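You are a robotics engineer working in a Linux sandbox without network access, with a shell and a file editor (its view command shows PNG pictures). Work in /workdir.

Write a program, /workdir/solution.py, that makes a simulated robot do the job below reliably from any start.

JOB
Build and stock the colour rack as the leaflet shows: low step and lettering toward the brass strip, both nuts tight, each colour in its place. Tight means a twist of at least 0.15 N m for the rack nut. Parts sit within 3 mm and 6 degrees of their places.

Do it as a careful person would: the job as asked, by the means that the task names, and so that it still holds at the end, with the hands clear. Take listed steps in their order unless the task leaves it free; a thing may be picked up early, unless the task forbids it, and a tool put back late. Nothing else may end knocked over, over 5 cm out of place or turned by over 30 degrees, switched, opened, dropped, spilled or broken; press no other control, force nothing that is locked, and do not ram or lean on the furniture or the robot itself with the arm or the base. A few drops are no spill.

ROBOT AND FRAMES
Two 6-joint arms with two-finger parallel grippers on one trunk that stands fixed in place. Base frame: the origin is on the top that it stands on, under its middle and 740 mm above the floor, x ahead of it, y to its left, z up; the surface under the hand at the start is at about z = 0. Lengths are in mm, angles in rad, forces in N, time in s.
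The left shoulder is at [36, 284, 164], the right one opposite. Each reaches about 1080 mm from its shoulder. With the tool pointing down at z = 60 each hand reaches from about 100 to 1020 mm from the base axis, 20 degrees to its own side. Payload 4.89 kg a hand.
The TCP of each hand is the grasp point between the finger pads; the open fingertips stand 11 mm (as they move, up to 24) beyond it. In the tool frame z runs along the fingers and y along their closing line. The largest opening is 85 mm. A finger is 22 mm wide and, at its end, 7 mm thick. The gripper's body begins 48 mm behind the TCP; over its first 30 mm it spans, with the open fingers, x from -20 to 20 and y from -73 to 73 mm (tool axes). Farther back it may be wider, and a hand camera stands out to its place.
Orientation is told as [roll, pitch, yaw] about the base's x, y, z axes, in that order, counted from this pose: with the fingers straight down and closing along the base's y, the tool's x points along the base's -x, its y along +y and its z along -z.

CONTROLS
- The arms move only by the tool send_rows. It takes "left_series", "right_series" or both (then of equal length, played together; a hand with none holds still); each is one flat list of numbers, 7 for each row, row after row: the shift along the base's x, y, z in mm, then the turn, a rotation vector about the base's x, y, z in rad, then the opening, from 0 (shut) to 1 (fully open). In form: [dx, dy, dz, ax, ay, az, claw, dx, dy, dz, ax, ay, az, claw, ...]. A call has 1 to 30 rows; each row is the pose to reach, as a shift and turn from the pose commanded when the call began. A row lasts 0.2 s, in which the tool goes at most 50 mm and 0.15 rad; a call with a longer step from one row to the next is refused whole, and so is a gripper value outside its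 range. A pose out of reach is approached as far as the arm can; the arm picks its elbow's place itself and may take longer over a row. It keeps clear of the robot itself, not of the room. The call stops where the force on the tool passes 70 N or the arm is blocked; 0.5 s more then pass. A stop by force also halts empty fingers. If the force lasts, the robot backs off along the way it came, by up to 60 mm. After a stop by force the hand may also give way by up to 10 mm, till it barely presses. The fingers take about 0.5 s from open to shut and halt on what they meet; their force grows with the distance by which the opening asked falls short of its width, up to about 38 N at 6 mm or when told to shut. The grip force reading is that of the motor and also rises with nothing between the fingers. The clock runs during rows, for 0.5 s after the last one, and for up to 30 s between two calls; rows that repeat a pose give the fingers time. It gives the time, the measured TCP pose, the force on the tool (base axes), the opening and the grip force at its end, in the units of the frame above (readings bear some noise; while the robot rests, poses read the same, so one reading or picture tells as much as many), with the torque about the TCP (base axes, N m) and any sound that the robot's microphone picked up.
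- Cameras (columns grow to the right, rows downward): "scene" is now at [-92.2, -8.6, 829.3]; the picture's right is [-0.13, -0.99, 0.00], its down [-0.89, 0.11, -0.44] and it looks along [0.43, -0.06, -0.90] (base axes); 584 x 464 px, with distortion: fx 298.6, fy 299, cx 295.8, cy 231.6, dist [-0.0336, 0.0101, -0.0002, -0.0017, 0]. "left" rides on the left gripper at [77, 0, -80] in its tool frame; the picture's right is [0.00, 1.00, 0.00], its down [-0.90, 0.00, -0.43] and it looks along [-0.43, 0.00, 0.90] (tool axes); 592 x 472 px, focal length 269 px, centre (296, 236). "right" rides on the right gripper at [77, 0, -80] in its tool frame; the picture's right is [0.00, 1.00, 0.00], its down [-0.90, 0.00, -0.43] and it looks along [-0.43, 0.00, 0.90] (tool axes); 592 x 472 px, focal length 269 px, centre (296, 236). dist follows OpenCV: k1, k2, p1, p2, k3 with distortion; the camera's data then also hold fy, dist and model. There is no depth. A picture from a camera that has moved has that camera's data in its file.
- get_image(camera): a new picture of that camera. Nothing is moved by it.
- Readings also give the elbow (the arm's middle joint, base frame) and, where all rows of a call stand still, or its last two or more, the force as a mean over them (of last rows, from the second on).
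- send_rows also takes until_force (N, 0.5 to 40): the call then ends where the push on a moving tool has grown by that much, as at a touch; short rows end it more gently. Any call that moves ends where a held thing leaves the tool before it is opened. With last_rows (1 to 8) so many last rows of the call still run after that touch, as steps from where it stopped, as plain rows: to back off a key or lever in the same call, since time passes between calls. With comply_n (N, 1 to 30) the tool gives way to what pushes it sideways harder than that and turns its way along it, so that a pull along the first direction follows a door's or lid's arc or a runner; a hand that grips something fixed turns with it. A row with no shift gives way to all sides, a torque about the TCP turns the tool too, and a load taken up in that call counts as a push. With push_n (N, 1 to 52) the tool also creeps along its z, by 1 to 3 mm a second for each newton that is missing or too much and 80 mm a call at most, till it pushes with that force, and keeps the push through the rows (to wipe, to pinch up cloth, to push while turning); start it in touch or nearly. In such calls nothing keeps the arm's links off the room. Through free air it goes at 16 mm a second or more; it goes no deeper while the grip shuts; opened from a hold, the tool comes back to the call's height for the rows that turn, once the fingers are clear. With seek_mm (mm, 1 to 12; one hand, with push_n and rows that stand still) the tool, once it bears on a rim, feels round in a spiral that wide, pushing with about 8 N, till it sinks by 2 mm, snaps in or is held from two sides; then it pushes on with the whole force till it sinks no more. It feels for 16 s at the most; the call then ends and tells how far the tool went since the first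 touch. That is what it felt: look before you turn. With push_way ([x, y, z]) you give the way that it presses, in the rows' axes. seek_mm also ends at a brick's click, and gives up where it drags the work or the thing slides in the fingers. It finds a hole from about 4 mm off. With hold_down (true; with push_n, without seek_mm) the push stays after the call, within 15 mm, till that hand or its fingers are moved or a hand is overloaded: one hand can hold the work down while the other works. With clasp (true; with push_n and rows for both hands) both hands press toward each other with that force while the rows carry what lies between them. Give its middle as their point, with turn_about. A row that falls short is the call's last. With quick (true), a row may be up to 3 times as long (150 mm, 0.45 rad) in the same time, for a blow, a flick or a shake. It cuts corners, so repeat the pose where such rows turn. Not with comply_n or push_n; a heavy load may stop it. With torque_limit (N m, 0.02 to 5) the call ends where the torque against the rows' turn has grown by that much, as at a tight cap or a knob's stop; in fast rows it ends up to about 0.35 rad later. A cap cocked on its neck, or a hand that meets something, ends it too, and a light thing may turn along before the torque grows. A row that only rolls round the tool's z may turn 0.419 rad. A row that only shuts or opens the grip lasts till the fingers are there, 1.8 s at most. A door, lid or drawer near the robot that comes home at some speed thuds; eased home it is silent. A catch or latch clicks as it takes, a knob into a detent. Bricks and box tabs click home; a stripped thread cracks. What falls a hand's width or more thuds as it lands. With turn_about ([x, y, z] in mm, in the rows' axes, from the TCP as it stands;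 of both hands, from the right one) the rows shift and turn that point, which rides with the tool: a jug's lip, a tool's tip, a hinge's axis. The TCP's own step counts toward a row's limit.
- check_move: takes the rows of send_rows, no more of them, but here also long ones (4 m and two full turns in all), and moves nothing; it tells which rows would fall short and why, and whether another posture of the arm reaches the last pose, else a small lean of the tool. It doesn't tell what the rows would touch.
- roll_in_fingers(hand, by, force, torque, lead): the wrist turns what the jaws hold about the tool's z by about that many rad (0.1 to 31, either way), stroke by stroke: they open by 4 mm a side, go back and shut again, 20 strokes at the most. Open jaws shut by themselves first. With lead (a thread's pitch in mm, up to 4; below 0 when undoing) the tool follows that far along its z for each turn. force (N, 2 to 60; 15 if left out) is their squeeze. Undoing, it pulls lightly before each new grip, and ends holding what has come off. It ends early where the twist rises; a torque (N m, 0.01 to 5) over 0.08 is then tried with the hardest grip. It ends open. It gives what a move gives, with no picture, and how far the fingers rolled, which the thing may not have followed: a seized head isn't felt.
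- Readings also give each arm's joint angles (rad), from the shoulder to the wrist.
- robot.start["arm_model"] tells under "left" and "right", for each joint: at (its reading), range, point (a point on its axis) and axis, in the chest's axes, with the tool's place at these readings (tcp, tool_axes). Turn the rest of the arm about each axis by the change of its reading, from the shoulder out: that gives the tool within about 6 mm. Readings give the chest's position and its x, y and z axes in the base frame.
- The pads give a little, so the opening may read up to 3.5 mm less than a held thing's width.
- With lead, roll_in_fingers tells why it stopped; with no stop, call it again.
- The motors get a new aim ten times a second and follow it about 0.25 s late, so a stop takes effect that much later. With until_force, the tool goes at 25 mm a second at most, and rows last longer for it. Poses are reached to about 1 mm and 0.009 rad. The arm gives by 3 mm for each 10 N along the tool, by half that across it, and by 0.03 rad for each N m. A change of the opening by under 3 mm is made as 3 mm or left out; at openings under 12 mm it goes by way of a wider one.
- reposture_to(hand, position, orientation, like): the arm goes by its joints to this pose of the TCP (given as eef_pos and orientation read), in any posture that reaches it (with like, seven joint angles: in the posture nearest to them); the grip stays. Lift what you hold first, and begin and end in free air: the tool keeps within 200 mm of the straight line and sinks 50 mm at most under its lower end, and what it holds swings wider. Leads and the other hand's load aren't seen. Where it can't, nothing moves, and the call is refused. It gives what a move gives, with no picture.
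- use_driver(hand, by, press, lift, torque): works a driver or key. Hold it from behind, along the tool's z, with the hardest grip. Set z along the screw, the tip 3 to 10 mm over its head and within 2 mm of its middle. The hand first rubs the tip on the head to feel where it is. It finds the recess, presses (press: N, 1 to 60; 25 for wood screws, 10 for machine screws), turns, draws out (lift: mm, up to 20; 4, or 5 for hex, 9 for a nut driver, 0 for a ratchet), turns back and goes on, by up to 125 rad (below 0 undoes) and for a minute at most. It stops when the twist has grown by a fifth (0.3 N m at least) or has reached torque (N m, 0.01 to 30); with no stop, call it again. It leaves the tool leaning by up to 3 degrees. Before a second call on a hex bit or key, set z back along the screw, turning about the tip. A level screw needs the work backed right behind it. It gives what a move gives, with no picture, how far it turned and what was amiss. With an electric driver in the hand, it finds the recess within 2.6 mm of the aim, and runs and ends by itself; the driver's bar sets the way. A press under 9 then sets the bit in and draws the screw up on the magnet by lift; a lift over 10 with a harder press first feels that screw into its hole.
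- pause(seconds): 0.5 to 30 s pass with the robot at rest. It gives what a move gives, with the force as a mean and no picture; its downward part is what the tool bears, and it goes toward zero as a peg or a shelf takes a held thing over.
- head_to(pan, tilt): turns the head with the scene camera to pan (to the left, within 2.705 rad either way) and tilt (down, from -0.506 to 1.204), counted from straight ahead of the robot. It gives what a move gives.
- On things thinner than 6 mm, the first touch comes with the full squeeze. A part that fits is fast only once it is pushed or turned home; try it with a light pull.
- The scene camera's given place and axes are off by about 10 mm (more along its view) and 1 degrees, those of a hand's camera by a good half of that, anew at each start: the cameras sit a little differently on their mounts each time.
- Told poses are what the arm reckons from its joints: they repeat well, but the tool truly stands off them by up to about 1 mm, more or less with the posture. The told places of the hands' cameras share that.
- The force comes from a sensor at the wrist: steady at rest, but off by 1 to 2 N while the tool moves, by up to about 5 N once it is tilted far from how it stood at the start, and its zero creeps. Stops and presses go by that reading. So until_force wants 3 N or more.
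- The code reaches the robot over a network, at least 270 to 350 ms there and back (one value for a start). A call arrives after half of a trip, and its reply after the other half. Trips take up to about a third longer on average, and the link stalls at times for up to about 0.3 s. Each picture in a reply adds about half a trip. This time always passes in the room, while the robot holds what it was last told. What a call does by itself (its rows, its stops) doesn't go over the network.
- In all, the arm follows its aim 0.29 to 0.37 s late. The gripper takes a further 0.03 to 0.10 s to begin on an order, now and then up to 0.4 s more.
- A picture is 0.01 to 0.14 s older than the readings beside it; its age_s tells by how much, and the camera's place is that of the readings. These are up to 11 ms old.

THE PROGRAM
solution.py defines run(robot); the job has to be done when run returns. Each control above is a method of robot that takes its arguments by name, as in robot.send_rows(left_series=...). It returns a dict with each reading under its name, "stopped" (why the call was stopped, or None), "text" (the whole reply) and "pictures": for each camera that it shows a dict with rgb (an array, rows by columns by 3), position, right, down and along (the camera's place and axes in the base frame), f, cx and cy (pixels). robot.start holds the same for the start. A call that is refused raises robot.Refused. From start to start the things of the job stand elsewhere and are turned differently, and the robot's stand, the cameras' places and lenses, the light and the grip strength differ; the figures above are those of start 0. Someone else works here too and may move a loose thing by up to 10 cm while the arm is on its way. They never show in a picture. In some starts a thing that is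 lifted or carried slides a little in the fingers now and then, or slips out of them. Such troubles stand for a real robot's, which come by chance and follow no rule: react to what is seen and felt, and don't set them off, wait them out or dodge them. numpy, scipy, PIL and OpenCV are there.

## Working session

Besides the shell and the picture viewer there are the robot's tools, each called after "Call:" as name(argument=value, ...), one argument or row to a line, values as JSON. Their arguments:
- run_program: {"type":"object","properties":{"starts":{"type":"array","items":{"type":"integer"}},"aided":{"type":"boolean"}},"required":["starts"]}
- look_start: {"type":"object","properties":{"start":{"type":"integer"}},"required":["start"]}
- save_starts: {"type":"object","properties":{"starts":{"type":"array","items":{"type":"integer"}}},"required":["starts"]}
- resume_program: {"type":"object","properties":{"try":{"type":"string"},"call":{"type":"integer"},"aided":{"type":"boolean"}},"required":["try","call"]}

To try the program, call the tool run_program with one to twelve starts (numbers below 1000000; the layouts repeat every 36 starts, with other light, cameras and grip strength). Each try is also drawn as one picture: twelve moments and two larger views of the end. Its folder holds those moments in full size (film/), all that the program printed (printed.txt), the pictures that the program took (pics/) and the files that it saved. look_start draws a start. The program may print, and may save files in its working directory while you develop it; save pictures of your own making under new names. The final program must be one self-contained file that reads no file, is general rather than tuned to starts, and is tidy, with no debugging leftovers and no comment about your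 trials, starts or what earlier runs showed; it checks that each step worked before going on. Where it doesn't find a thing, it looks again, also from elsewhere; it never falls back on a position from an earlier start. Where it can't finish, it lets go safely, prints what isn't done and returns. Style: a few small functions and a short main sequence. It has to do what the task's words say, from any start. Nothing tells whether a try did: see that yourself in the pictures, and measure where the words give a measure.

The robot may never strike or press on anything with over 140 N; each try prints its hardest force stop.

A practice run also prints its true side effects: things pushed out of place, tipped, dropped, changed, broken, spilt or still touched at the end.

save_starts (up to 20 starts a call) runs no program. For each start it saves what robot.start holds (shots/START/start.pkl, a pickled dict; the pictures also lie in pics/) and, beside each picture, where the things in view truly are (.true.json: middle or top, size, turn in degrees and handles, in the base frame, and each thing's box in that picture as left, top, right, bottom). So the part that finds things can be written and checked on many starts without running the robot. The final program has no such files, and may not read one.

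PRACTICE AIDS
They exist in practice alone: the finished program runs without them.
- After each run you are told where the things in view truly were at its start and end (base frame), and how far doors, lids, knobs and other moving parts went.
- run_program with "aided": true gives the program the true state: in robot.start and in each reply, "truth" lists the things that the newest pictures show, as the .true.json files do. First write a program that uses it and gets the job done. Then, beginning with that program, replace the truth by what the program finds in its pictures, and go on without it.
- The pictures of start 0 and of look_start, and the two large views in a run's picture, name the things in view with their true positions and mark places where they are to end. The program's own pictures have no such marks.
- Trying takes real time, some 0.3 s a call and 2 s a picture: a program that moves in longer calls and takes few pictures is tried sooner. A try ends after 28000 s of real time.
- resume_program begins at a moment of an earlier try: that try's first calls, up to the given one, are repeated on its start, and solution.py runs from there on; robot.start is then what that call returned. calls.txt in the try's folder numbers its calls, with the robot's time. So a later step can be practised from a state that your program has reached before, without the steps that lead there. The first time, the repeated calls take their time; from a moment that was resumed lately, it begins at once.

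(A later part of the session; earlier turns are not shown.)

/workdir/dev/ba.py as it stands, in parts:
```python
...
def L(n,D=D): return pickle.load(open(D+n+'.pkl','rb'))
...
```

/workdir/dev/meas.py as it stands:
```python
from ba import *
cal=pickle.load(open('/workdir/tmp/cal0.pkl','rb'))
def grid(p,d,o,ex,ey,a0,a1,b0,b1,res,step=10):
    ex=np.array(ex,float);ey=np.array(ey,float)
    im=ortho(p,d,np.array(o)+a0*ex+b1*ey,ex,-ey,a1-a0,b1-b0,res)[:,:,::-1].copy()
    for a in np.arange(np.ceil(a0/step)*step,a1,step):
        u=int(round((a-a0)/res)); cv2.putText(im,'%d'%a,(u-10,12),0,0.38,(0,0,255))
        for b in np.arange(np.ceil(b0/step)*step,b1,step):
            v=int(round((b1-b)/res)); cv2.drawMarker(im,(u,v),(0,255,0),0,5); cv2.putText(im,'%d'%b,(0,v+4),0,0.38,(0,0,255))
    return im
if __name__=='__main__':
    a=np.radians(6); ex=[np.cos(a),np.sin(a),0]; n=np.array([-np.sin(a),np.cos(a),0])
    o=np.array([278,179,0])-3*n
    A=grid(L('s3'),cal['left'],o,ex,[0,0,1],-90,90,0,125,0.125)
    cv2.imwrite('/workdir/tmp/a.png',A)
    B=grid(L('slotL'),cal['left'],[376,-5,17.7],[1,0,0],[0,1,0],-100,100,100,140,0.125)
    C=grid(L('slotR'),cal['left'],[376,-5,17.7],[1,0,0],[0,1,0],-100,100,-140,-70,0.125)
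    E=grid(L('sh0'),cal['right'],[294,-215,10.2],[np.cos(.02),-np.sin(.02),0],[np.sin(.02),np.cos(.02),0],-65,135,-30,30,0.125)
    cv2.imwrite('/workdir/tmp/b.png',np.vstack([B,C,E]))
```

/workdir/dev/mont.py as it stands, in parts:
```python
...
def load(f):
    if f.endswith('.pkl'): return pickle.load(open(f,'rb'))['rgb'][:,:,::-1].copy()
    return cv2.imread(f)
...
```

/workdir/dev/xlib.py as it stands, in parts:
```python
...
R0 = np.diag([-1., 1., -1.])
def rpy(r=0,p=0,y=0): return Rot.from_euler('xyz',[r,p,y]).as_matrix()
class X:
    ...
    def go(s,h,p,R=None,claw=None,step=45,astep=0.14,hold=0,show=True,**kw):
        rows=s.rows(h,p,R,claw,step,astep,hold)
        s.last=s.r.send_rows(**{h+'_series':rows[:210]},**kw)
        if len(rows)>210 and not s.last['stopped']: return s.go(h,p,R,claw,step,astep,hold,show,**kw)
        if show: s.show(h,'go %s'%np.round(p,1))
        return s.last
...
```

```bash
cd /workdir; D=runs/007_start0; head -n -16 $D/printed.txt | sed -E 's/row ([0-9]+)(, [0-9]+)* \(/r\1 (/; s/the arm would meet //; s/no clear posture reaches the last pose from here/nopost/; s/it does with the tool turned by/lean/; s/and 0.0 rad//; s/about the base axes//; s/every row is in reach/OK/' | cut -c1-135; python3 dev/mont.py $D/grip1.pkl $D/grip0.45.pkl $D/grip0.07.pkl $D/gripside.pkl -s 1.3 -r -o tmp/a.png
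```

```text
go [420 130 250] | t 1.5 left [419.8, 129.6, 250.3] [0.002, -0.003, 0.002] F [-0.9, 0.8, 0.1] M [-0.14, -0.12, 0.0] op 85.0 0.0 stop No
go [ 420 -130  250] | t 5.2 right [419.9, -130.4, 250.3] [-0.004, -0.902, 1.576] F [-0.3, 0.1, -1.6] M [0.21, -0.05, -0.09] op 85.0 0.0
go [ 420 -300  300] | t 24.4 right [420.5, -299.4, 300.2] [0.0, 0.0, -0.004] F [0.1, 0.3, -0.4] M [-0.03, 0.04, 0.0] op 85.0 0.0 stop N
go [420 300 300] | t 26.4 left [419.8, 299.8, 300.5] [-0.004, 0.0, -0.005] F [-0.1, 0.2, -0.6] M [-0.01, -0.02, -0.04] op 85.0 0.1 stop
swing | t 32.7 left [-254.9, 632.1, 400.0] [-0.005, 0.007, 2.548] F [-0.1, 1.0, 0.6] M [-0.15, 0.0, -0.05] op 85.0 0.0 stop None []
[-2.911, -0.305, 0.0, 1.688, 1.374, 1.569, -0.363]
go [ 460 -420  250] | t 35.0 right [459.5, -420.0, 250.0] [0.003, 0.002, -0.002] F [0.0, 0.3, -0.2] M [-0.05, 0.02, 0.01] op 85.0 0.1 s
[(2, 360), (3, 350), (4, 340), (5, 330), (6, 320), (7, 310), (8, 300), (9, 290), (10, 280), (11, 270), (12, 260), (13, 250), (14, 240),
z35 yaw-2.4 r15 (row 15: the robot's body; short by 13.0 mm ; nopost; it does with the too
z35 yaw-1.6 r15 (row 15: the robot's body; short by 13.0 mm ; nopost; it does with the too
z35 yaw-0.8 r14 (row 14: the robot's body; short by 4.0 mm ; nopost; it does with the 
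z35 yaw0.0 r14 (row 14: the robot's body; short by 5.0 mm ; nopost; it does with the 
z35 yaw0.8 r14 (row 14: the robot's body; short by 5.0 mm ; nopost; it does with the 
z35 yaw1.6 r14 (row 14: the robot's body; short by 5.0 mm ; nopost; it does with the 
z35 yaw2.4 r14 (row 14: the robot's body; short by 4.0 mm ; nopost; it does with the 
z200 yaw-2.4 r18 (row 18: the robot's body; short by 4.0 mm ; nopost; lean [
z200 yaw-1.6 r19 (row 19: the robot's body; short by 13.0 mm ; nopost; lean [0.0
z200 yaw-0.8 r18 (row 18: the robot's body; short by 4.0 mm ; nopost; lean [
z200 yaw0.0 r18 (row 18: the robot's body; short by 5.0 mm ; nopost; lean [
z200 yaw0.8 r18 (row 18: the robot's body; short by 5.0 mm ; nopost; lean [
z200 yaw1.6 r18 (row 18: the robot's body; short by 5.0 mm ; nopost; lean [
z200 yaw2.4 r17 (row 17: joint 6 at its end (1 is at the shoulder); short by 7.0 mm ; nopost; it does with the tool t
[(3, 300), (4, 290), (5, 280), (6, 270), (7, 260), (8, 250), (9, 240), (10, 230), (11, 220), (12, 210), (13, 200), (14, 190), (15, 180)
lean0.3 yaw2.4 r11 (row 11: joint 6 at its end (1 is at the shoulder); short by 8.0 mm ; no clear posture reaches the last pose from h
lean0.3 yaw2.8 r2 (row 2: joint 6 at its end (1 is at the shoulder); short by 4.0 mm and 0.087 rad; no clear posture
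lean0.3 yaw-2.8 r17 (row 17: the robot's body; short by 4.0 mm ; nopost)
lean0.3 yaw-2.4 r16 (row 16: the robot's body; short by 11.0 mm ; nopost)
lean0.6 yaw2.4 r10 (row 10: joint 6 at its end (1 is at the shoulder); short by 11.0 mm ; no clear posture reaches the last pose f
lean0.6 yaw2.8 r2 (row 2: joint 6 at its end (1 is at the shoulder); short by 4.0 mm and 0.105 rad; no clear posture
lean0.6 yaw-2.8 r23 (row 23: the robot's body; short by 11.0 mm ; nopost; lean [0.157, 0.454, -
lean0.6 yaw-2.4 r21 (row 21: the robot's body; short by 13.0 mm ; nopost)
lean0.9 yaw2.4 r8 (row 8: joint 6 at its end (1 is at the shoulder); short by 11.0 mm and 0.017 rad; no clear posture reaches the last
lean0.9 yaw2.8 r2 (row 2: joint 6 at its end (1 is at the shoulder); short by 4.0 mm and 0.105 rad; no clear posture
lean0.9 yaw-2.8 r23 (row 23: the robot's body; short by 12.0 mm ; nopost; lean [0.297, 0.105, -
lean0.9 yaw-2.4 r20 (row 20: the robot's body; short by 5.0 mm ; nopost)
go [350 100 250] | t 48.2 right [349.8, 99.3, 249.9] [-0.005, 0.003, 1.0] F [0.2, -0.1, 0.6] M [0.05, 0.03, 0.0] op 85.0 0.1 stop None 
[155, 360] yaw0.0 r2 (row 2: the other arm; short by 138.0 mm ; nopost)
[155, 360] yaw0.8 r1 (row 1: the other arm; short by 18.0 mm and 0.017 rad; nopost)
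[155, 360] yaw1.6 r1 (row 1: the other arm; short by 4.0 mm ; nopost)
[155, 360] yaw2.4 r2 (row 2: the other arm; short by 111.0 mm ; nopost; lean [0.524, 0.017, 0.0] 
[180, 355] yaw0.0 r2 (row 2: the other arm; short by 93.0 mm ; nopost; lean [0.192, 0.192, 0.0] r
[180, 355] yaw0.8 r2 (row 2: the other arm; short by 155.0 mm ; nopost)
[180, 355] yaw1.6 r2 (row 2: the other arm; short by 112.0 mm ; nopost)
[180, 355] yaw2.4 OK
[210, 410] yaw0.0 r1 (row 1: the other arm; short by 48.0 mm and 0.14 rad; nopost; lean [0.367, 0.367, 0.
[210, 410] yaw0.8 r1 (row 1: the other arm; short by 46.0 mm and 0.035 rad; nopost; lean [0.0, 0.262, 0.0
[210, 410] yaw1.6 r1 (row 1: the other arm; short by 46.0 mm and 0.087 rad; nopost)
[210, 410] yaw2.4 r1 (row 1: the other arm; short by 46.0 mm and 0.192 rad; another posture of the arm reaches the last pose)
[100, 290] yaw0.0 r2 (row 2: the other arm; short by 134.0 mm ; nopost)
[100, 290] yaw0.8 r2 (row 2: the other arm; short by 112.0 mm ; nopost)
[100, 290] yaw1.6 OK
[100, 290] yaw2.4 OK
[115, 265] yaw0.0 r2 (row 2: the robot's body; short by 9.0 mm ; nopost; lean [0.192, 0.192, 0.0]
[115, 265] yaw0.8 OK
[115, 265] yaw1.6 OK
[115, 265] yaw2.4 OK
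[76, 57] yaw0.0 OK
[76, 57] yaw0.8 r2 (row 2: the robot's body; short by 39.0 mm ; nopost; lean [-0.262, 0.0, 0.0]
[76, 57] yaw1.6 r2 (row 2: the robot's body; short by 25.0 mm ; nopost; lean [-0.017, 0.524, 0.
[76, 57] yaw2.4 r2 (row 2: the robot's body; short by 35.0 mm ; nopost)
[70, -70] yaw0.0 OK
[70, -70] yaw0.8 r2 (row 2: the robot's body; short by 35.0 mm ; nopost; lean [0.367, 0.384, 0.0
[70, -70] yaw1.6 OK
[70, -70] yaw2.4 OK
[50, 65] yaw0.0 r2 (row 2: the robot's body; short by 27.0 mm ; nopost)
[50, 65] yaw0.8 r2 (row 2: the robot's body; short by 148.0 mm ; nopost; lean [-0.192, 0.175, 0
[50, 65] yaw1.6 r2 (row 2: the robot's body; short by 25.0 mm ; nopost; lean [-0.017, 0.524, 0.
[50, 65] yaw2.4 r2 (row 2: the robot's body; short by 95.0 mm ; nopost)
[-10, 120] yaw0.0 r2 (row 2: the robot's body; short by 165.0 mm ; nopost; lean [-0.262, 0.0, 0.0
[-10, 120] yaw0.8 r2 (row 2: the robot's body; short by 164.0 mm ; nopost; lean [-0.262, 0.0, 0.0
[-10, 120] yaw1.6 r2 (row 2: the robot's body; short by 165.0 mm ; another posture of the arm reaches the last pose)
[-10, 120] yaw2.4 r2 (row 2: the robot's body; short by 161.0 mm ; another posture of the arm reaches the last pose)
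```

View /workdir/tmp/a.png

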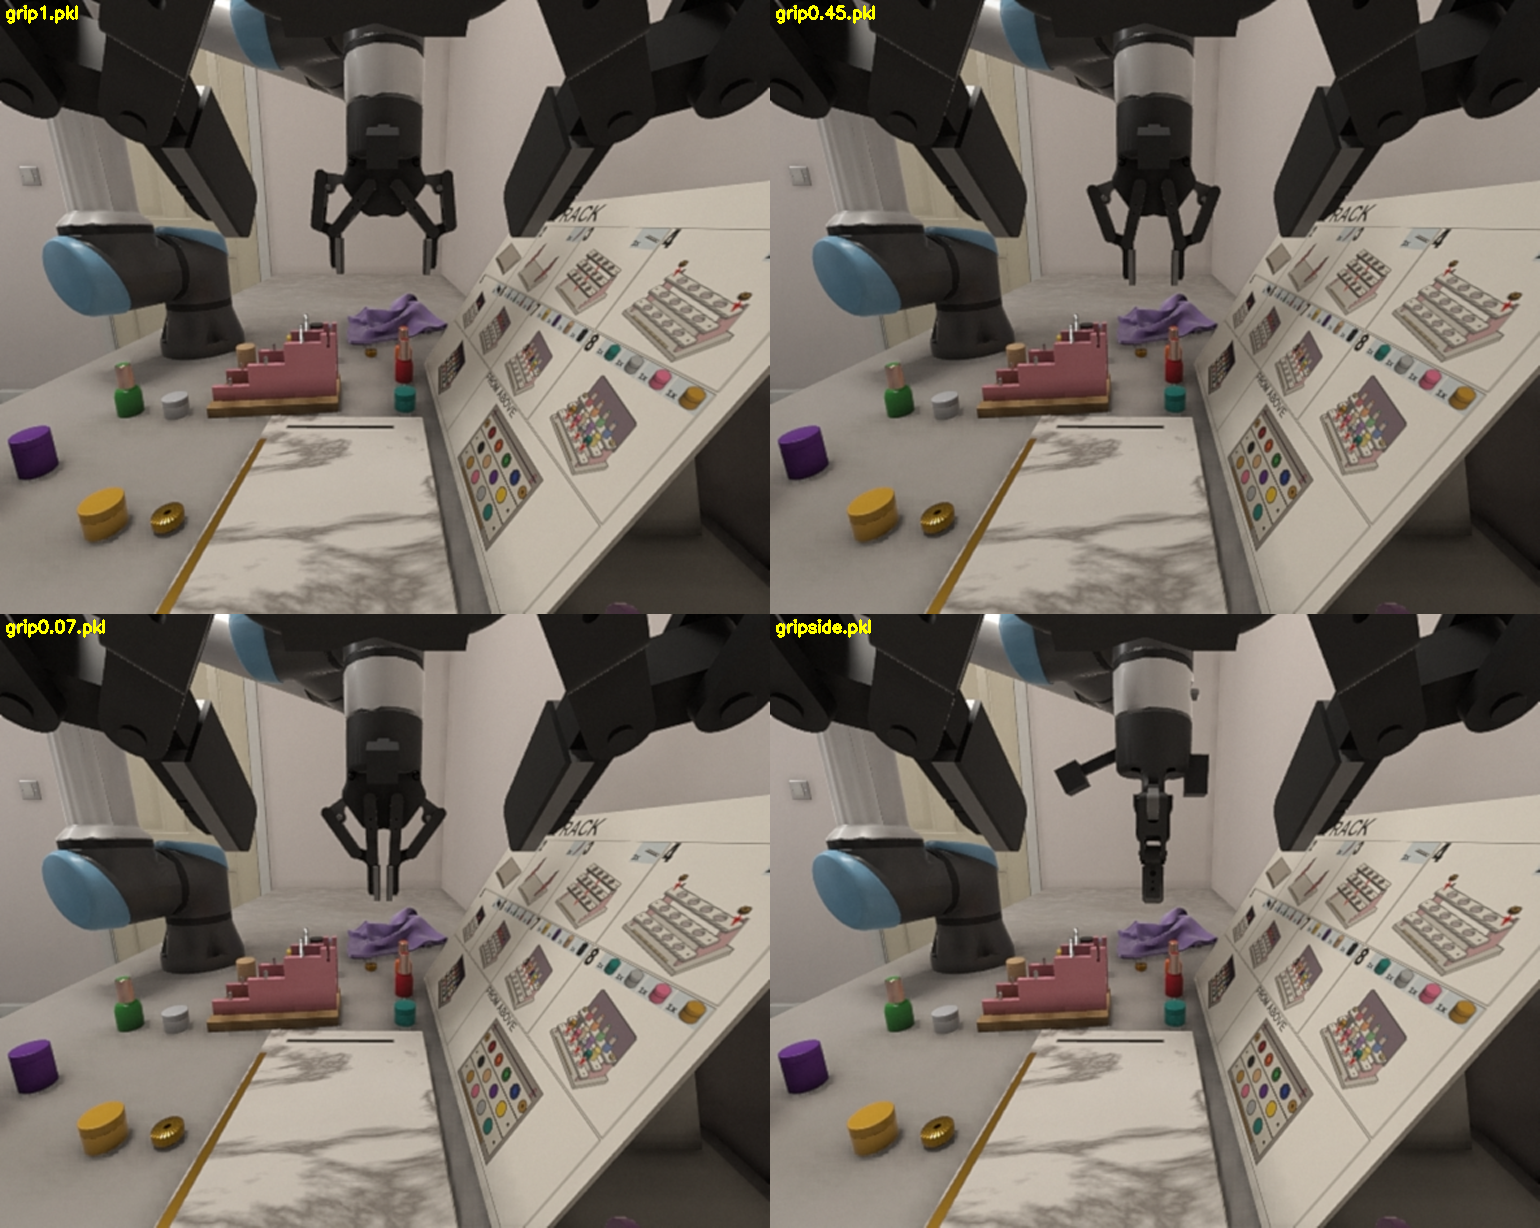

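```bash
cd /workdir; cat > dev/e5.py <<'EOF'
def run(robot):
    x=X(robot); h='left'; rng=np.random.default_rng(0)
    x.go(h,[400,150,250],rpy(0,0,0.2))
    cmd=np.zeros(6); log=[]
    def send(pts):
        nonlocal cmd
        rows=[]
        for p in pts: rows+=list(p[:3]-cmd[:3])+list((Rot.from_rotvec(p[3:])*Rot.from_rotvec(cmd[3:]).inv()).as_rotvec())+[1]
        x.last=robot.send_rows(left_series=[float(v) for v in rows]); cmd=np.array(pts[-1])
    def meas():
        p=robot.get_image(camera=h)['pictures'][h]
        A=np.column_stack([p['right'],p['down'],p['along']]); s,c=0.4287,0.90345
        R=A@np.array([[0,1,0],[-c,0,-s],[-s,0,c]])
        return p['position']-R@[76.9,0,-80.1],R@R0
    p0,Q0=meas()
    S={'diag1':lambda t:[t+[3,3,3,.025,.025,.025],t],
       'diag1hold':lambda t:[t+[3,3,3,.025,.025,.025],t,t,t],
       'diag_wait':lambda t:[t+[3,3,3,.025,.025,.025]]*3+[t],
       'z_yaw':lambda t:[t+[0,0,4,0,0,.03],t],
       'direct':lambda t:[t,t],
       'pos_only':lambda t:[t+[3,3,3,0,0,0]]*2+[t]}
    for name,f in S.items():
        E=[]
        for i in range(8):
            t=rng.uniform(-1,1,6)*[1,1,1,.008,.008,.008]
            send(f(t)); p,Q=meas()
            E.append(np.r_[p-p0-t[:3],1000*(Rot.from_matrix(Q@Q0.T).as_rotvec()-t[3:])])
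        E=np.array(E); print(name,'mean',np.round(E.mean(0),2),'std',np.round(E.std(0),2)); log.append(E)
    E=[]
    for i in range(6):
        t=cmd.copy(); send([t+[0,0,-1.5*k,0,0,0] for k in range(1,9)]); p,Q=meas(); t=cmd
        print(np.round(np.r_[p-p0-t[:3],1000*(Rot.from_matrix(Q@Q0.T).as_rotvec()-t[3:])],2))
EOF
cat dev/xlib.py dev/e5.py > solution.py; cd dev; python3 - <<'EOF'
from meas import *
D='/workdir/runs/007_start0/'
ims=[grid(L(n,D),cal['right'],[420,130,200],[1,0,0],[0,0,1],-100,80,-30,150,0.4,20) for n in('grip1','grip0.45','grip0.07','gripside')]
cv2.imwrite('/workdir/tmp/a.png',np.clip((np.hstack(ims)/255.)**0.6*255,0,255).astype(np.uint8))
EOF
```

```text
(no output)
```

Call:
run_program(
  starts=[0],
)

```text
start 0: the program ran to its end; ended at 126 s after 110 calls; force stops 0; side effects: none; picture: runs/008_start0/film.png
truly, at the start (base frame, mm): marble plinth middle [376.0, -5.0, 9.0], turned -90.0 degrees; stepped side middle [272.0, 231.0, 62.0], turned -84.0 degrees; stepped side middle [278.0, 179.0, 62.0], turned -84.0 degrees; rack shelf middle [294.0, -215.0, 6.0], turned -1.0 degrees; rack shelf middle [592.0, -329.0, 6.0], turned -85.0 degrees; rack shelf middle [297.0, -460.0, 6.0], turned 42.0 degrees; back board middle [494.0, -285.0, 69.0], turned -90.0 degrees; gold glitter pot middle [195.0, -8.0, 13.0], turned -155.0 degrees; pink glitter pot middle [270.0, -299.0, 13.0], turned -161.0 degrees; silver glitter pot middle [153.0, 163.0, 13.0], turned 66.0 degrees; teal glitter pot middle [448.0, 182.0, 13.0], turned 117.0 degrees; black powder jar middle [282.0, 441.0, 21.0], turned -134.0 degrees; beige powder jar middle [189.0, 307.0, 21.0], turned 95.0 degrees; purple powder jar middle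 [76.0, 57.0, 21.0], turned -98.0 degrees; yellow powder jar middle [258.0, 362.0, 21.0], turned 25.0 degrees; red lacquer bottle middle [451.0, 267.0, 34.0], turned 9.0 degrees
truly, at the end (base frame, mm): marble plinth middle [376.0, -5.0, 9.0], turned -90.0 degrees; stepped side middle [272.0, 231.0, 62.0], turned -84.0 degrees; stepped side middle [278.0, 179.0, 62.0], turned -84.0 degrees; rack shelf middle [294.0, -215.0, 6.0], turned -1.0 degrees; rack shelf middle [592.0, -329.0, 6.0], turned -85.0 degrees; rack shelf middle [297.0, -460.0, 6.0], turned 42.0 degrees; back board middle [494.0, -285.0, 69.0], turned -90.0 degrees; gold glitter pot middle [195.0, -8.0, 13.0], turned -155.0 degrees; pink glitter pot middle [270.0, -299.0, 13.0], turned -161.0 degrees; silver glitter pot middle [153.0, 163.0, 13.0], turned 66.0 degrees; teal glitter pot middle [448.0, 182.0, 13.0], turned 117.0 degrees; black powder jar middle [282.0, 441.0, 21.0], turned -134.0 degrees; beige powder jar middle [189.0, 307.0, 21.0], turned 95.0 degrees; purple powder jar middle [76.0, 57.0, 21.0], turned -98.0 degrees; yellow powder jar middle [258.0, 362.0, 21.0], turned 25.0 degrees; red lacquer bottle middle [451.0, 267.0, 34.0], turned 9.0 degrees
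go [400 150 250] | t 1.8 left [399.3, 150.0, 250.1] [0.0, -0.002, 0.201] F [-0.5, 0.7, -0.1] M [-0.1, -0.08, -0.01] op 85.0 0.0 stop None []
diag1 mean [ 0.37 -0.2   0.29  0.84 -2.52  1.5 ] std [0.22 0.15 0.21 2.52 1.24 1.43]
diag1hold mean [ 0.36 -0.1   0.2   1.74 -2.96  0.29] std [0.2  0.17 0.25 3.29 2.   2.12]
diag_wait mean [ 0.32 -0.13  0.28  1.86 -3.19  0.33] std [0.26 0.19 0.22 1.47 1.22 1.69]
z_yaw mean [ 0.22 -0.25  0.27  0.96 -1.07  0.8 ] std [0.22 0.41 0.2  2.59 2.16 1.42]
direct mean [ 0.53 -0.21 -0.27  2.05 -2.23  0.71] std [0.28 0.23 0.22 3.43 2.77 1.8 ]
pos_only mean [ 0.31  0.09  0.01  1.56 -3.38  1.23] std [0.19 0.13 0.27 2.47 2.04 2.36]
[ 0.32  0.22  0.09  4.28 -4.67  0.63]
[ 0.21  0.21  0.38  4.31 -4.44  0.42]
[ 0.02  0.1   0.3   4.34 -4.57  0.33]
[-0.09  0.32 -0.12  4.4  -4.43  0.44]
[ 0.42  0.29 -0.12  3.91 -4.54  0.59]
[ 0.31  0.22  0.18  4.38 -4.42  0.53]
```

View /workdir/tmp/a.png

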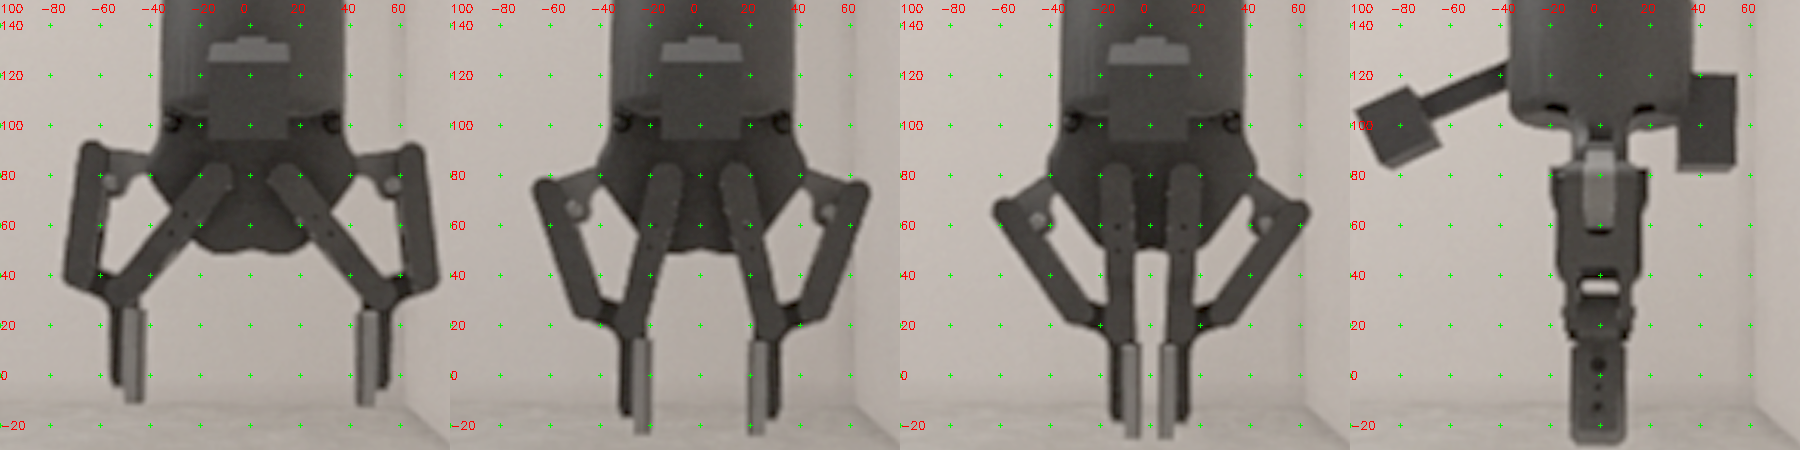

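```bash
cd /workdir
mkdir -p src; cat > src/10_geometry.py <<'EOF'
"""Builds the colour rack and stocks it as its leaflet shows.

Lengths are in mm and angles in rad. A pose is a 4 x 4 matrix in the base frame. A hand's frame sits at its TCP,
with y along the closing line and z up while the fingers point down. The rack's frame sits under the middle of the
plinth, with x from the brass strip toward the back board.
"""
from dataclasses import dataclass, field
from itertools import product

import cv2
import numpy as np
from scipy.optimize import least_squares, linear_sum_assignment
from scipy.spatial import cKDTree
from scipy.spatial.transform import Rotation


class Trouble(Exception):
    """A step did not work."""


# ---------------------------------------------------------------- geometry

X, Y, Z, ROLL, PITCH, YAW = range(6)


def frame(x=0., y=0., z=0., roll=0., pitch=0., yaw=0.):
    pose = np.eye(4)
    pose[:3, :3] = Rotation.from_euler('xyz', [roll, pitch, yaw]).as_matrix()
    pose[:3, 3] = x, y, z
    return pose


def coords(pose):
    return np.r_[pose[:3, 3], Rotation.from_matrix(pose[:3, :3]).as_euler('xyz')]


def inv(pose):
    return np.linalg.inv(pose)


def apply(pose, points):
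    return np.asarray(points, float) @ pose[:3, :3].T + pose[:3, 3]


def raised(pose, height):
    return frame(z=height) @ pose


def wrap(angle):
    return (angle + np.pi) % (2 * np.pi) - np.pi


def unit(vectors):
    return vectors / np.maximum(np.linalg.norm(vectors, axis=-1, keepdims=True), 1e-9)


def gap(a, b):
    """Level distance between two poses."""
    return float(np.linalg.norm(a[:2, 3] - b[:2, 3]))


def ring(radius, z, count=24, x=0., y=0.):
    angles = np.linspace(0, 2 * np.pi, count, endpoint=False)
    return np.column_stack([x + radius * np.cos(angles), y + radius * np.sin(angles), np.full(count, z)])


def corners(box):
    return np.array(list(product(*box)), float)


def skin(boxes, pitch=5.):
    """Points spread over the faces of boxes, each given as its ranges in x, y and z."""
    points = []
    for box in boxes:
        axes = [np.linspace(low, high, int(abs(high - low) / pitch) + 2) for low, high in box]
        grid = np.stack(np.meshgrid(*axes), -1).reshape(-1, 3)
        points.append(grid[((grid == [a[0] for a in axes]) | (grid == [a[-1] for a in axes])).any(1)])
    return np.vstack(points)

EOF
cat > src/30_vision.py <<'EOF'

# ---------------------------------------------------------------- seeing

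MOUNT = np.array([[0, .90345, .4287, -76.9], [1, 0, 0, 0], [0, .4287, -.90345, 80.1], [0, 0, 0, 1]])
CUES = {'dark': (-.3, -.5, -.2), 'light': (.3, .5, .2), 'brass': (.5, .5, -1), 'pink': (1, -1.3, .3),
        'plum': (0, -1.6, .8)}


class View:
    """A picture from a hand's camera, with the camera's corrected pose."""

    def __init__(self, picture, arm):
        self.arm = arm
        self.told = np.eye(4)
        axes = np.column_stack([picture[key] for key in ('right', 'down', 'along')])
        self.told[:3, :3] = Rotation.from_matrix(axes).as_matrix()
        self.told[:3, 3] = picture['position']
        self.focal, self.centre = picture['f'], np.array([picture['cx'], picture['cy']]) - .5
        self.rgb = np.asarray(picture['rgb'], np.float32)
        self.hidden = np.zeros(self.rgb.shape[:2], np.uint8)
        for box in hand_boxes(arm.opening)[:-2]:
            self.hide(apply(self.hand, corners(box)))
        self.rgb /= self.neutral()

    @property
    def hand(self):
        return self.arm.frame_error @ self.told @ inv(MOUNT)

    @property
    def camera(self):
        return self.arm.frame_error @ self.told @ self.arm.mount_error

    def neutral(self):
        """The colour of plain grey in this picture."""
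        pixels = self.rgb[::4, ::4][self.hidden[::4, ::4] == 0]
        pixels = pixels[np.ptp(pixels, axis=1) < .25 * pixels.max(1)]
        return np.median(pixels, axis=0) + 1

    def project(self, points, camera=None):
        local = apply(inv(self.camera if camera is None else camera), points)
        return local[..., :2] / np.maximum(local[..., 2:], 1) * self.focal + self.centre

    def locate(self, pixels, z):
        """Where the rays through pixels meet the level plane at height z."""
        flat = (np.atleast_2d(pixels) - self.centre) / self.focal
        camera = self.camera
        rays = np.column_stack([flat, np.ones(len(flat))]) @ camera[:3, :3].T
        return camera[:3, 3] + rays * (z - camera[2, 3]) / np.minimum(rays[:, 2:], -.01)

    def hull(self, points):
        return cv2.convexHull(np.clip(self.project(points), -3000, 3000).round().astype(np.int32))

    def hide(self, points):
        """Leave out the part of the picture that a convex body covers."""
        hull = self.hull(points)
        cv2.fillConvexPoly(self.hidden, hull, 1)
        cv2.polylines(self.hidden, [hull], True, 1, 3)

    def cue(self, name):
        """One number for each pixel, higher inside the thing sought; NaN where it is hidden."""
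        image = self.rgb @ np.float32(CUES[name] if isinstance(name, str) else name)
        image[self.hidden > 0] = np.nan
        return image


def sample(image, u, v):
    return cv2.remap(image, np.float32(u), np.float32(v), cv2.INTER_LINEAR, borderValue=(np.nan,) * 4)


def edges_seen(view, shape, pose):
    return shape(apply(inv(pose), view.camera[:3, 3]))


def search(view, shape, around, span, turns, step=3., count=1):
    """The level poses near another at which a shape's edges show best, each with a score of up to 1."""
    shifts = np.array(list(product(*[np.arange(-half, half + 1, step) for half in span], [0])))
    to_camera = inv(view.camera)
    moved = np.float32(shifts @ to_camera[:3, :3].T)
    images, scores = {}, []

    def look_up(cue, points):
        if cue not in images:
            images[cue] = view.cue(cue)
        local = np.float32(apply(to_camera, points))
        scale = np.float32(view.focal) / np.maximum(local[:, 2:] + moved[:, 2], 1)
        u, v = [(local[:, k:k + 1] + moved[:, k]) * scale + np.float32(view.centre[k]) for k in (0, 1)]
        return np.hstack([sample(images[cue], u[:, k:k + 30000], v[:, k:k + 30000])
                          for k in range(0, len(moved), 30000)])

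    for turn in turns:
        pose = around @ frame(yaw=turn)
        groups = edges_seen(view, shape, pose)
        stride = max(1, sum(len(group[1]) for group in groups) // 60)
        contrast = [look_up(cue, apply(pose, (points - step * out)[::stride]))
                    - look_up(cue, apply(pose, (points + step * out)[::stride])) for cue, points, _, out in groups]
        scores.append(np.nan_to_num(np.clip(np.vstack(contrast) / .2, -1, 1)).mean(0))
    scores, found = np.array(scores), []
    for _ in range(count):
        turn, spot = np.unravel_index(scores.argmax(), scores.shape)
        found.append((frame(*shifts[spot]) @ around @ frame(yaw=turns[turn]), float(scores[turn, spot])))
        scores[:, np.linalg.norm(shifts - shifts[spot], axis=1) < 30] = -1
    return found


def match(view, shape, pose, reach):
    """For the shape's edge points in view: each point, the pixel at which an edge crosses its normal, that normal,
    and whether the edge is distinct."""
    offsets = np.arange(-reach - 1.5, reach + 1.6, .5)
    parts = []
    for cue, points, along, out in edges_seen(view, shape, pose):
        pixels = view.project(apply(pose, points))
        tangents = view.project(apply(pose, points + along)) - pixels
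        normals = unit(tangents)[:, ::-1] * [1, -1]
        normals *= np.sign(((view.project(apply(pose, points + out)) - pixels) * normals).sum(1))[:, None]
        image = view.cue(cue)
        lines = pixels[:, None] + offsets[:, None] * normals[:, None]
        profile = np.mean([sample(image, *(lines + k * unit(tangents)[:, None]).transpose(2, 0, 1))
                           for k in (-1, 0, 1)], 0)
        shown = np.isfinite(profile).all(1)
        profile = np.nan_to_num(profile)
        fall = profile[:, :-4] + profile[:, 1:-3] - profile[:, 3:-1] - profile[:, 4:]
        peak = 1 + (fall * (1 - .3 * (offsets[2:-2] / reach) ** 2))[:, 1:-1].argmax(1)
        before, best, after = [fall[np.arange(len(fall)), peak + k] for k in (-1, 0, 1)]
        fine = np.clip(.5 * (after - before) / np.maximum(2 * best - before - after, 1e-6), -1, 1)
        hits = pixels + (offsets[2:-2][peak] + .5 * fine)[:, None] * normals
        parts.append([values[shown] for values in (points, hits, normals, best > .07)])
    return [np.concatenate(column) for column in zip(*parts)]


def misfit(view, matched, pose, camera=None):
    points, hits, normals, distinct = matched
    return ((view.project(apply(pose, points), camera) - hits) * normals).sum(1) * distinct


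def refine(views, shape, pose, free=(X, Y, YAW), reaches=(6, 3, 2), slack=(5, 5, 5, .1, .1, .1)):
    """Fit a shape's edges to pictures. Gives the pose and the share of the edges in view that agree with it."""
    free = list(free)
    scale, step = np.array(slack, float)[free], np.zeros(len(free))

    def moved(values):
        full = np.zeros(6)
        full[free] = values * scale
        return pose @ frame(*full)

    for reach in reaches:
        matches = [match(view, shape, moved(step), reach) for view in views]
        step = least_squares(lambda values: np.concatenate(
            [misfit(view, matched, moved(values)) for view, matched in zip(views, matches)] + [.3 * values]),
            step, loss='cauchy', f_scale=.2 * reach, max_nfev=15).x
    agree = np.concatenate([(abs(misfit(view, matched, moved(step))) < 1) & matched[3]
                            for view, matched in zip(views, matches)])
    return moved(step), agree.sum() / max(len(agree), 16)


def calibrate(arm, views, plinth):
    """Find how the camera truly sits on the hand from several views of the plinth. Gives the plinth's pose."""
    poses = [refine([view], plinth_edges, search(view, plinth_edges, plinth, (30, 30), np.arange(-.07, .071, .014),
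                                                 2.)[0][0], range(6))[0] for view in views]
    start = arm.mount_error
    scale, values = np.array([5, 5, 5, .01, .01, .01, 20, 20, 1, .1]), np.zeros(10)

    def unpack(values):
        full = values * scale
        return start @ frame(*full[:6]), plinth @ frame(*full[6:9], yaw=full[9])

    def errors(values):
        mount, pose = unpack(values)
        return np.concatenate([misfit(view, matched, pose, arm.frame_error @ view.told @ mount)
                               for view, matched in zip(views, matches)] + [.5 * values])

    for loss in ('soft_l1', 'cauchy', 'cauchy'):
        matches = [match(view, plinth_edges, pose, 2) for view, pose in zip(views, poses)]
        values = least_squares(errors, values, loss=loss, f_scale=.4).x
        arm.mount_error, pose = unpack(values)
        poses = [pose] * len(views)
    return pose

EOF
cat > src/20_parts.py <<'EOF'

# ---------------------------------------------------------------- the parts

PLINTH_TOP = 18.
SLOT_X, SLOT_Y = (-65.5, 56.5), 114.
STRIP = (-87., -79.), (-90., 90.)


def tip_depth(opening):
    """How far the fingertips stand beyond the TCP."""
    return np.sqrt(57.15 ** 2 - (opening / 2 - 5.4) ** 2) - 32.4


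def hand_boxes(opening):
    """Pads, finger links, palm, camera and body of a hand."""
    pad, tip = opening / 2, -tip_depth(opening)
    finger = [((-11, 11), (pad, pad + 7.5), (tip, tip + 6)), ((-11, 11), (pad, pad + 13.5), (tip + 6, tip + 40)),
              ((-16, 16), (pad, pad + 33), (tip + 40, 50)), ((-20, 20), (0, max(67, pad + 33)), (50, 95))]
    mirrored = [(xs, (-ys[1], -ys[0]), zs) for xs, ys, zs in finger]
    return finger + mirrored + [((-99, 55), (-18, 18), (82, 125)), ((-40, 40), (-40, 40), (98, 200))]


def outline(cue, points, pitch=6., normal=(0, 0, 1)):
    """Edge samples along a path that runs anticlockwise about a face's normal: the cue, the points, the way along
    the edge and the way out of the face."""
    rows = []
    for a, b in zip(np.array(points[:-1], float), np.array(points[1:], float)):
        length, along = np.linalg.norm(b - a), unit(b - a)
        rows += [(a + along * s, along, np.cross(along, normal))
                 for s in np.linspace(1.8, length - 1.8, max(3, int(length / pitch)))]
    return (cue, *map(np.array, zip(*rows)))


def rectangle(cue, xs, ys, z, pitch=6.):
    return outline(cue, [(xs[i], ys[j], z) for i, j in ((0, 0), (1, 0), (1, 1), (0, 1), (0, 0))], pitch)


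def circle(cue, radius, z, x=0., y=0., count=24):
    out = ring(1, 0, count)
    return cue, ring(radius, z, count, x, y), np.cross((0, 0, 1), out), out


def plinth_edges(eye):
    slots = [rectangle('dark', SLOT_X, (y - 3.8, y + 3.8), PLINTH_TOP) for y in (-SLOT_Y, SLOT_Y)]
    return slots + [rectangle('brass', *STRIP, PLINTH_TOP, 9.)]

EOF
cat > dev/off.py <<'EOF'
import sys,glob,pickle,time,os
sys.path.insert(0,'/workdir/dev')
for _f in sorted(glob.glob('/workdir/src/*.py')): exec(compile(open(_f).read(),_f,'exec'))
from mont import mont
np.set_printoptions(precision=3,suppress=True,linewidth=160)
class FakeArm:
    def __init__(s,name='left'): s.name=name; s.opening=85; s.frame_error=np.eye(4); s.mount_error=np.eye(4); s.load=None
def LV(path,arm): return View(pickle.load(open(path,'rb')),arm)
def draw(view,items=(),scale=2,reach=2,crop=None):
    im=np.clip(view.rgb*140,0,255).astype(np.uint8)[:,:,::-1].copy()
    im[view.hidden>0]=im[view.hidden>0]//2+np.uint8([60,0,0])
    im=cv2.resize(im,None,fx=scale,fy=scale,interpolation=cv2.INTER_CUBIC); allp=[]
    for shape,pose in items:
        m=match(view,shape,pose,reach); px=view.project(apply(pose,m[0])); e=misfit(view,m,pose); allp.append(px)
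        for p,ok,er in zip(px,m[3],e):
            cv2.circle(im,tuple(np.round(((p+.5)*scale-.5)*16).astype(int)),20,(0,255,0) if ok and abs(er)<1 else (0,0,255),-1,cv2.LINE_AA,4)
    if crop is not None and allp and len(np.vstack(allp)):
        a=np.vstack(allp); lo=np.maximum(a.min(0)-crop,0)*scale; hi=(a.max(0)+crop)*scale
        im=im[int(lo[1]):int(hi[1]),int(lo[0]):int(hi[0])]
    return im[::-1,::-1].copy()
EOF
cat > tmp/t1.py <<'EOF'
exec(open('/workdir/dev/off.py').read())
D='/workdir/runs/005_start0/'
cal=pickle.load(open('/workdir/tmp/cal0.pkl','rb'))
for h in('left','right'):
    arm=FakeArm(h); V=[LV(D+'cal_%s%d.pkl'%(h,i),arm) for i in range(7)]
    t=time.time(); (P,s),(P2,s2)=search(V[0],plinth_edges,frame(400,-100),(150,300),np.arange(-.5,.51,.035),3.,2); print(coords(P),s,s2,time.time()-t)
    P=calibrate(arm,V,P); print(h,coords(P),coords(arm.mount_error)*[1,1,1,1e3,1e3,1e3],cal[h]*[1,1,1,1e3,1e3,1e3],time.time()-t)
    for v in V:
        p,s=refine([v],plinth_edges,P); print('  ',coords(inv(P)@p)*[1,1,1,1e3,1e3,1e3],s)
    # residuals per edge, in mm
    acc={}
    for v in V:
        m=match(v,plinth_edges,P,2); q=apply(inv(P),v.locate(m[1],P[2,3]+18))
        for a,b,ok in zip(m[0],q,m[3]):
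            if not ok: continue
            for k,vals in((0,SLOT_X+STRIP[0]),(1,(110.2,117.8,-110.2,-117.8)+STRIP[1])):
                for val in vals:
                    if abs(a[k]-val)<1e-3: acc.setdefault((k,val),[]).append(b[k])
    print({k:(round(np.median(v),2),round(np.std(v),2)) for k,v in sorted(acc.items())})
EOF
python3 tmp/t1.py | sed 's/np.float64//g'
```

```text
[370.   -13.     0.     0.     0.    -0.01] 1.0 0.548111081123352 0.5244805812835693
left [375.342  -6.128  -0.041   0.      0.     -0.009] [7.177 5.606 1.152 0.287 0.385 5.514] [7.045 5.4   1.563 0.416 0.853 6.293] 1.071995735168457
   [-0.21  -0.088  0.     0.     0.     0.224] 0.9710144927536232
   [ 0.024  0.069  0.     0.     0.    -0.75 ] 0.8840579710144928
   [ 0.043 -0.004  0.     0.     0.     0.638] 0.9637681159420289
   [0.166 0.103 0.    0.    0.    1.116] 0.8695652173913043
   [ 0.195 -0.042  0.     0.     0.    -0.982] 0.8913043478260869
   [ 0.256 -0.004  0.     0.     0.    -0.809] 0.8695652173913043
   [0.019 0.004 0.    0.    0.    0.403] 1.0
{(0, -87.0): ((-87.02), (0.23)), (0, -79.0): ((-79.12), (0.39)), (0, -65.5): ((-64.94), (0.25)), (0, 56.5): ((56.93), (0.3)), (1, -117.8): ((-117.61), (0.2)), (1, -110.2): ((-110.44), (0.44)), (1, -90.0): ((-90.08), (0.13)), (1, 90.0): ((90.41), (0.48)), (1, 110.2): ((110.36), (0.27)), (1, 117.8): ((117.63), (0.18))}
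[376.    -4.     0.     0.     0.    -0.01] 0.9709661602973938 0.49651971459388733 0.5326991081237793
right [373.71   -4.013  -0.337   0.      0.     -0.011] [-0.844  0.995 -3.688  9.51  -2.307  4.228] [-1.113  0.532 -2.9    9.16  -1.114  2.227] 1.0787739753723145
   [ 0.059  0.034  0.     0.     0.    -0.747] 0.9927536231884058
   [-0.085  0.01   0.     0.     0.    -0.417] 0.8260869565217391
   [0.064 0.011 0.    0.    0.    0.723] 0.9637681159420289
   [ 0.086 -0.008  0.     0.     0.     2.086] 0.8768115942028986
   [-0.072 -0.008  0.     0.     0.    -0.82 ] 1.0
   [ 0.008 -0.055  0.     0.     0.    -1.087] 0.8478260869565217
   [-0.064 -0.023  0.     0.     0.    -0.122] 0.9927536231884058
{(0, -87.0): ((-86.99), (0.23)), (0, -79.0): ((-79.28), (0.43)), (0, -65.5): ((-64.92), (0.18)), (0, 56.5): ((56.66), (0.4)), (1, -117.8): ((-117.62), (0.2)), (1, -110.2): ((-110.52), (0.54)), (1, -90.0): ((-90.11), (0.26)), (1, 90.0): ((90.11), (0.2)), (1, 110.2): ((110.53), (0.23)), (1, 117.8): ((117.45), (0.24))}
```

```bash
cd /workdir; sed -i 's/SLOT_X, SLOT_Y = (-65.5, 56.5), 114./SLOT_X, SLOT_Y = (-64.8, 56.8), 114./' src/20_parts.py
cat > src/50_arm.py <<'EOF'

# ---------------------------------------------------------------- moving

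WRIST_HEIGHT, WRIST_OFFSET = 242., 134.


class Arm:
    """One arm with its hand and camera. `pose` is where the hand is, `aim` where it was last told to be."""

    def __init__(self, robot, name):
        self.robot, self.name, self.side = robot, name, 1 if name == 'left' else -1
        self.base = np.add(robot.start['arm_model'][name]['point'][0], robot.start['chest position'])[:2]
        self.mount_error, self.frame_error, self.bias = np.eye(4), np.eye(4), np.zeros(3)
        self.reply, self.claw = robot.start, 1.
        self.aim = self.pose

    @property
    def pose(self):
        position = self.reply[self.name + '_eef_pos'] + self.bias
        return self.frame_error @ frame(*position, *self.reply[self.name + '_orientation'])

    @property
    def opening(self):
        return self.reply[self.name + '_opening']

    @property
    def force(self):
        return np.array(self.reply[self.name + '_wrist_force'])

    def look(self):
        view = View(self.robot.get_image(camera=self.name)['pictures'][self.name], self)
        offset = view.hand[:3, 3] - self.pose[:3, 3]
        self.bias += offset
        self.aim = frame(*offset) @ self.aim
        return view

    def series(self, poses):
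        rows, turn = [], np.zeros(3)
        for pose in poses:
            short = Rotation.from_matrix(pose[:3, :3] @ self.aim[:3, :3].T).as_rotvec()
            turn = min((short, short - 2 * np.pi * unit(short)), key=lambda way: np.linalg.norm(way - turn))
            rows += [*(pose[:3, 3] - self.aim[:3, 3]), *turn, self.claw]
        return {self.name + '_series': [float(value) for value in rows]}

    def can(self, poses):
        """Whether the arm reaches all these poses in turn without meeting the robot."""
        poses = poses[::-(len(poses) // 30 + 1)][::-1]
        try:
            return 'every row is in reach' in self.robot.check_move(**self.series(poses))['text']
        except self.robot.Refused:
            return False

    def send(self, poses, **options):
        """Run through closely spaced poses. Gives the reason if the robot stopped early."""
        for first in range(0, len(poses), 30):
            part = poses[first:first + 30]
            self.reply = self.robot.send_rows(**self.series(part), **options)
            error = coords(inv(part[-1]) @ self.pose)
            on_course = abs(error[:3]).max() < 1.5 and abs(error[3:]).max() < .015
            self.aim = part[-1] @ frame(*error / 2) if on_course else self.pose
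            if self.reply['stopped']:
                return self.reply['stopped']

    def follow(self, poses, **options):
        """Run through poses in free air."""
        stopped = self.send(poses + poses[-1:], **options)
        if stopped or np.linalg.norm(self.pose[:3, 3] - poses[-1][:3, 3]) > 5:
            raise Trouble(f'the {self.name} arm did not arrive: {stopped or "out of reach"}')

    def set_opening(self, width):
        self.claw = min(width / 85, 1.)
        self.send([self.aim])

    def polar(self, pose):
        """The wrist's bearing, distance and height from the arm's foot, then the hand's roll, pitch and yaw, the
        yaw counted so that it lies within the last joint's range."""
        x, y, z = apply(pose, (0, 0, WRIST_HEIGHT)) - np.r_[self.base, 0]
        bearing, distance, (roll, pitch, yaw) = np.arctan2(y, x), np.hypot(x, y), coords(pose)[3:]
        heading = bearing + self.side * np.arcsin(min(1, WRIST_OFFSET / distance))
        return np.array([bearing, distance, z, roll, pitch, heading + wrap(yaw - heading)])

    def from_polar(self, bearing, distance, z, roll, pitch, yaw):
        x, y = self.base + distance * np.array([np.cos(bearing), np.sin(bearing)])
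        return frame(x, y, z, roll, pitch, yaw) @ frame(z=-WRIST_HEIGHT)

    def arc(self, start, goal, stride=42.):
        """Poses from one to another, sweeping round the arm's foot."""
        a, b = self.polar(start), self.polar(goal)
        for count in range(1, 200):
            poses = [self.from_polar(*(a + (b - a) * k / count)) for k in range(count + 1)]
            if all(np.linalg.norm(q[:3, 3] - p[:3, 3]) <= stride and np.trace(p[:3, :3].T @ q[:3, :3]) > 2.982
                   for p, q in zip(poses, poses[1:])) and abs(b[YAW] - a[YAW]) < .14 * count:
                return poses[1:]

    @property
    def parking(self):
        return self.from_polar(self.side * 2.5, 380, 600, 0, 0, self.side * 2.)


def line(start, goal, stride=42.):
    """Poses along a straight line."""
    turn = Rotation.from_matrix(start[:3, :3].T @ goal[:3, :3]).as_rotvec()
    shift = goal[:3, 3] - start[:3, 3]
    count = int(max(np.linalg.norm(shift) / stride, np.linalg.norm(turn) / .13)) + 1
    poses = [frame(*shift * k / count) @ start for k in range(1, count + 1)]
    for k, pose in enumerate(poses, 1):
        pose[:3, :3] = start[:3, :3] @ Rotation.from_rotvec(turn * k / count).as_matrix()
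    return poses


def sight(target, yaw, tilt, distance):
    """The hand's pose from which its camera sees a point in the free part of its picture, along a ray that
    heads toward yaw and is tilted from the vertical."""
    ray = frame(*target, pitch=-tilt, yaw=yaw)
    return ray @ frame(z=distance, pitch=.16) @ frame(*-MOUNT[:3, 3])

EOF
cat > dev/e6.py <<'EOF'
import pickle
def run(robot):
    arms={n:Arm(robot,n) for n in('left','right')}; out={}
    def go(arm,goal,high=None):
        if high is None: path=arm.arc(arm.aim,goal)
        else:
            a=raised(arm.aim,max(0,high-arm.aim[2,3])); b=raised(goal,max(0,high-goal[2,3]))
            path=line(arm.aim,a)+arm.arc(a,b)+line(b,goal)
        if not arm.can(path): print('cannot',arm.name,coords(goal).round(2)); return False
        arm.follow(path); return True
    def snap(arm,name):
        p=robot.get_image(camera=arm.name)['pictures'][arm.name]; out[name]=p; return View(p,arm)
    P=None
    for n in('right','left'):
        arm=arms[n]; other=arms['left' if n=='right' else 'right']; s=arm.side
        go(other,other.parking,340)
        if P is None:
            go(arm,sight((400,-80,0),0,.2,430),340); v=snap(arm,n+'_E')
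            (P,sc),=search(v,plinth_edges,frame(400,-100),(150,300),np.arange(-.5,.51,.035),3.); print(coords(P).round(2),sc)
        V=[]; y0=coords(P)[YAW]
        for i,(dy,yaw,tilt,dist) in enumerate([(0,-1.3,.25,320),(-50,0,.1,260),(0,0,.65,260),(50,0,.1,260),(0,1.3,.25,320)]):
            if go(arm,sight(apply(P,(0,dy,18)),y0+yaw,tilt,dist),340 if i==0 else None): V.append(snap(arm,n+'_c%d'%i))
        P=calibrate(arm,V,P); out[n]=(arm.mount_error,P); print(n,coords(P).round(3),coords(arm.mount_error).round(4))
        for i,(t,yaw,tilt) in enumerate([((170,-320*s),-2.2,.45),((150,100*s),-1.57,.15),((300,500*s),0,0),((530,330*s),0,.3)]):
            if go(arm,sight((*t,0),yaw*s,tilt,430),330): snap(arm,n+'_s%d'%i)
    go(arm,sight(apply(P,(140,0,40)),y0,.75,300),330); snap(arm,'left_plan')
    pickle.dump(out,open('survey.pkl','wb'))
EOF
cat src/*.py dev/e6.py > solution.py; df -h /workdir | tail -1
```

```text
/dev/vda        252G  1.6G   80G   2% /
```

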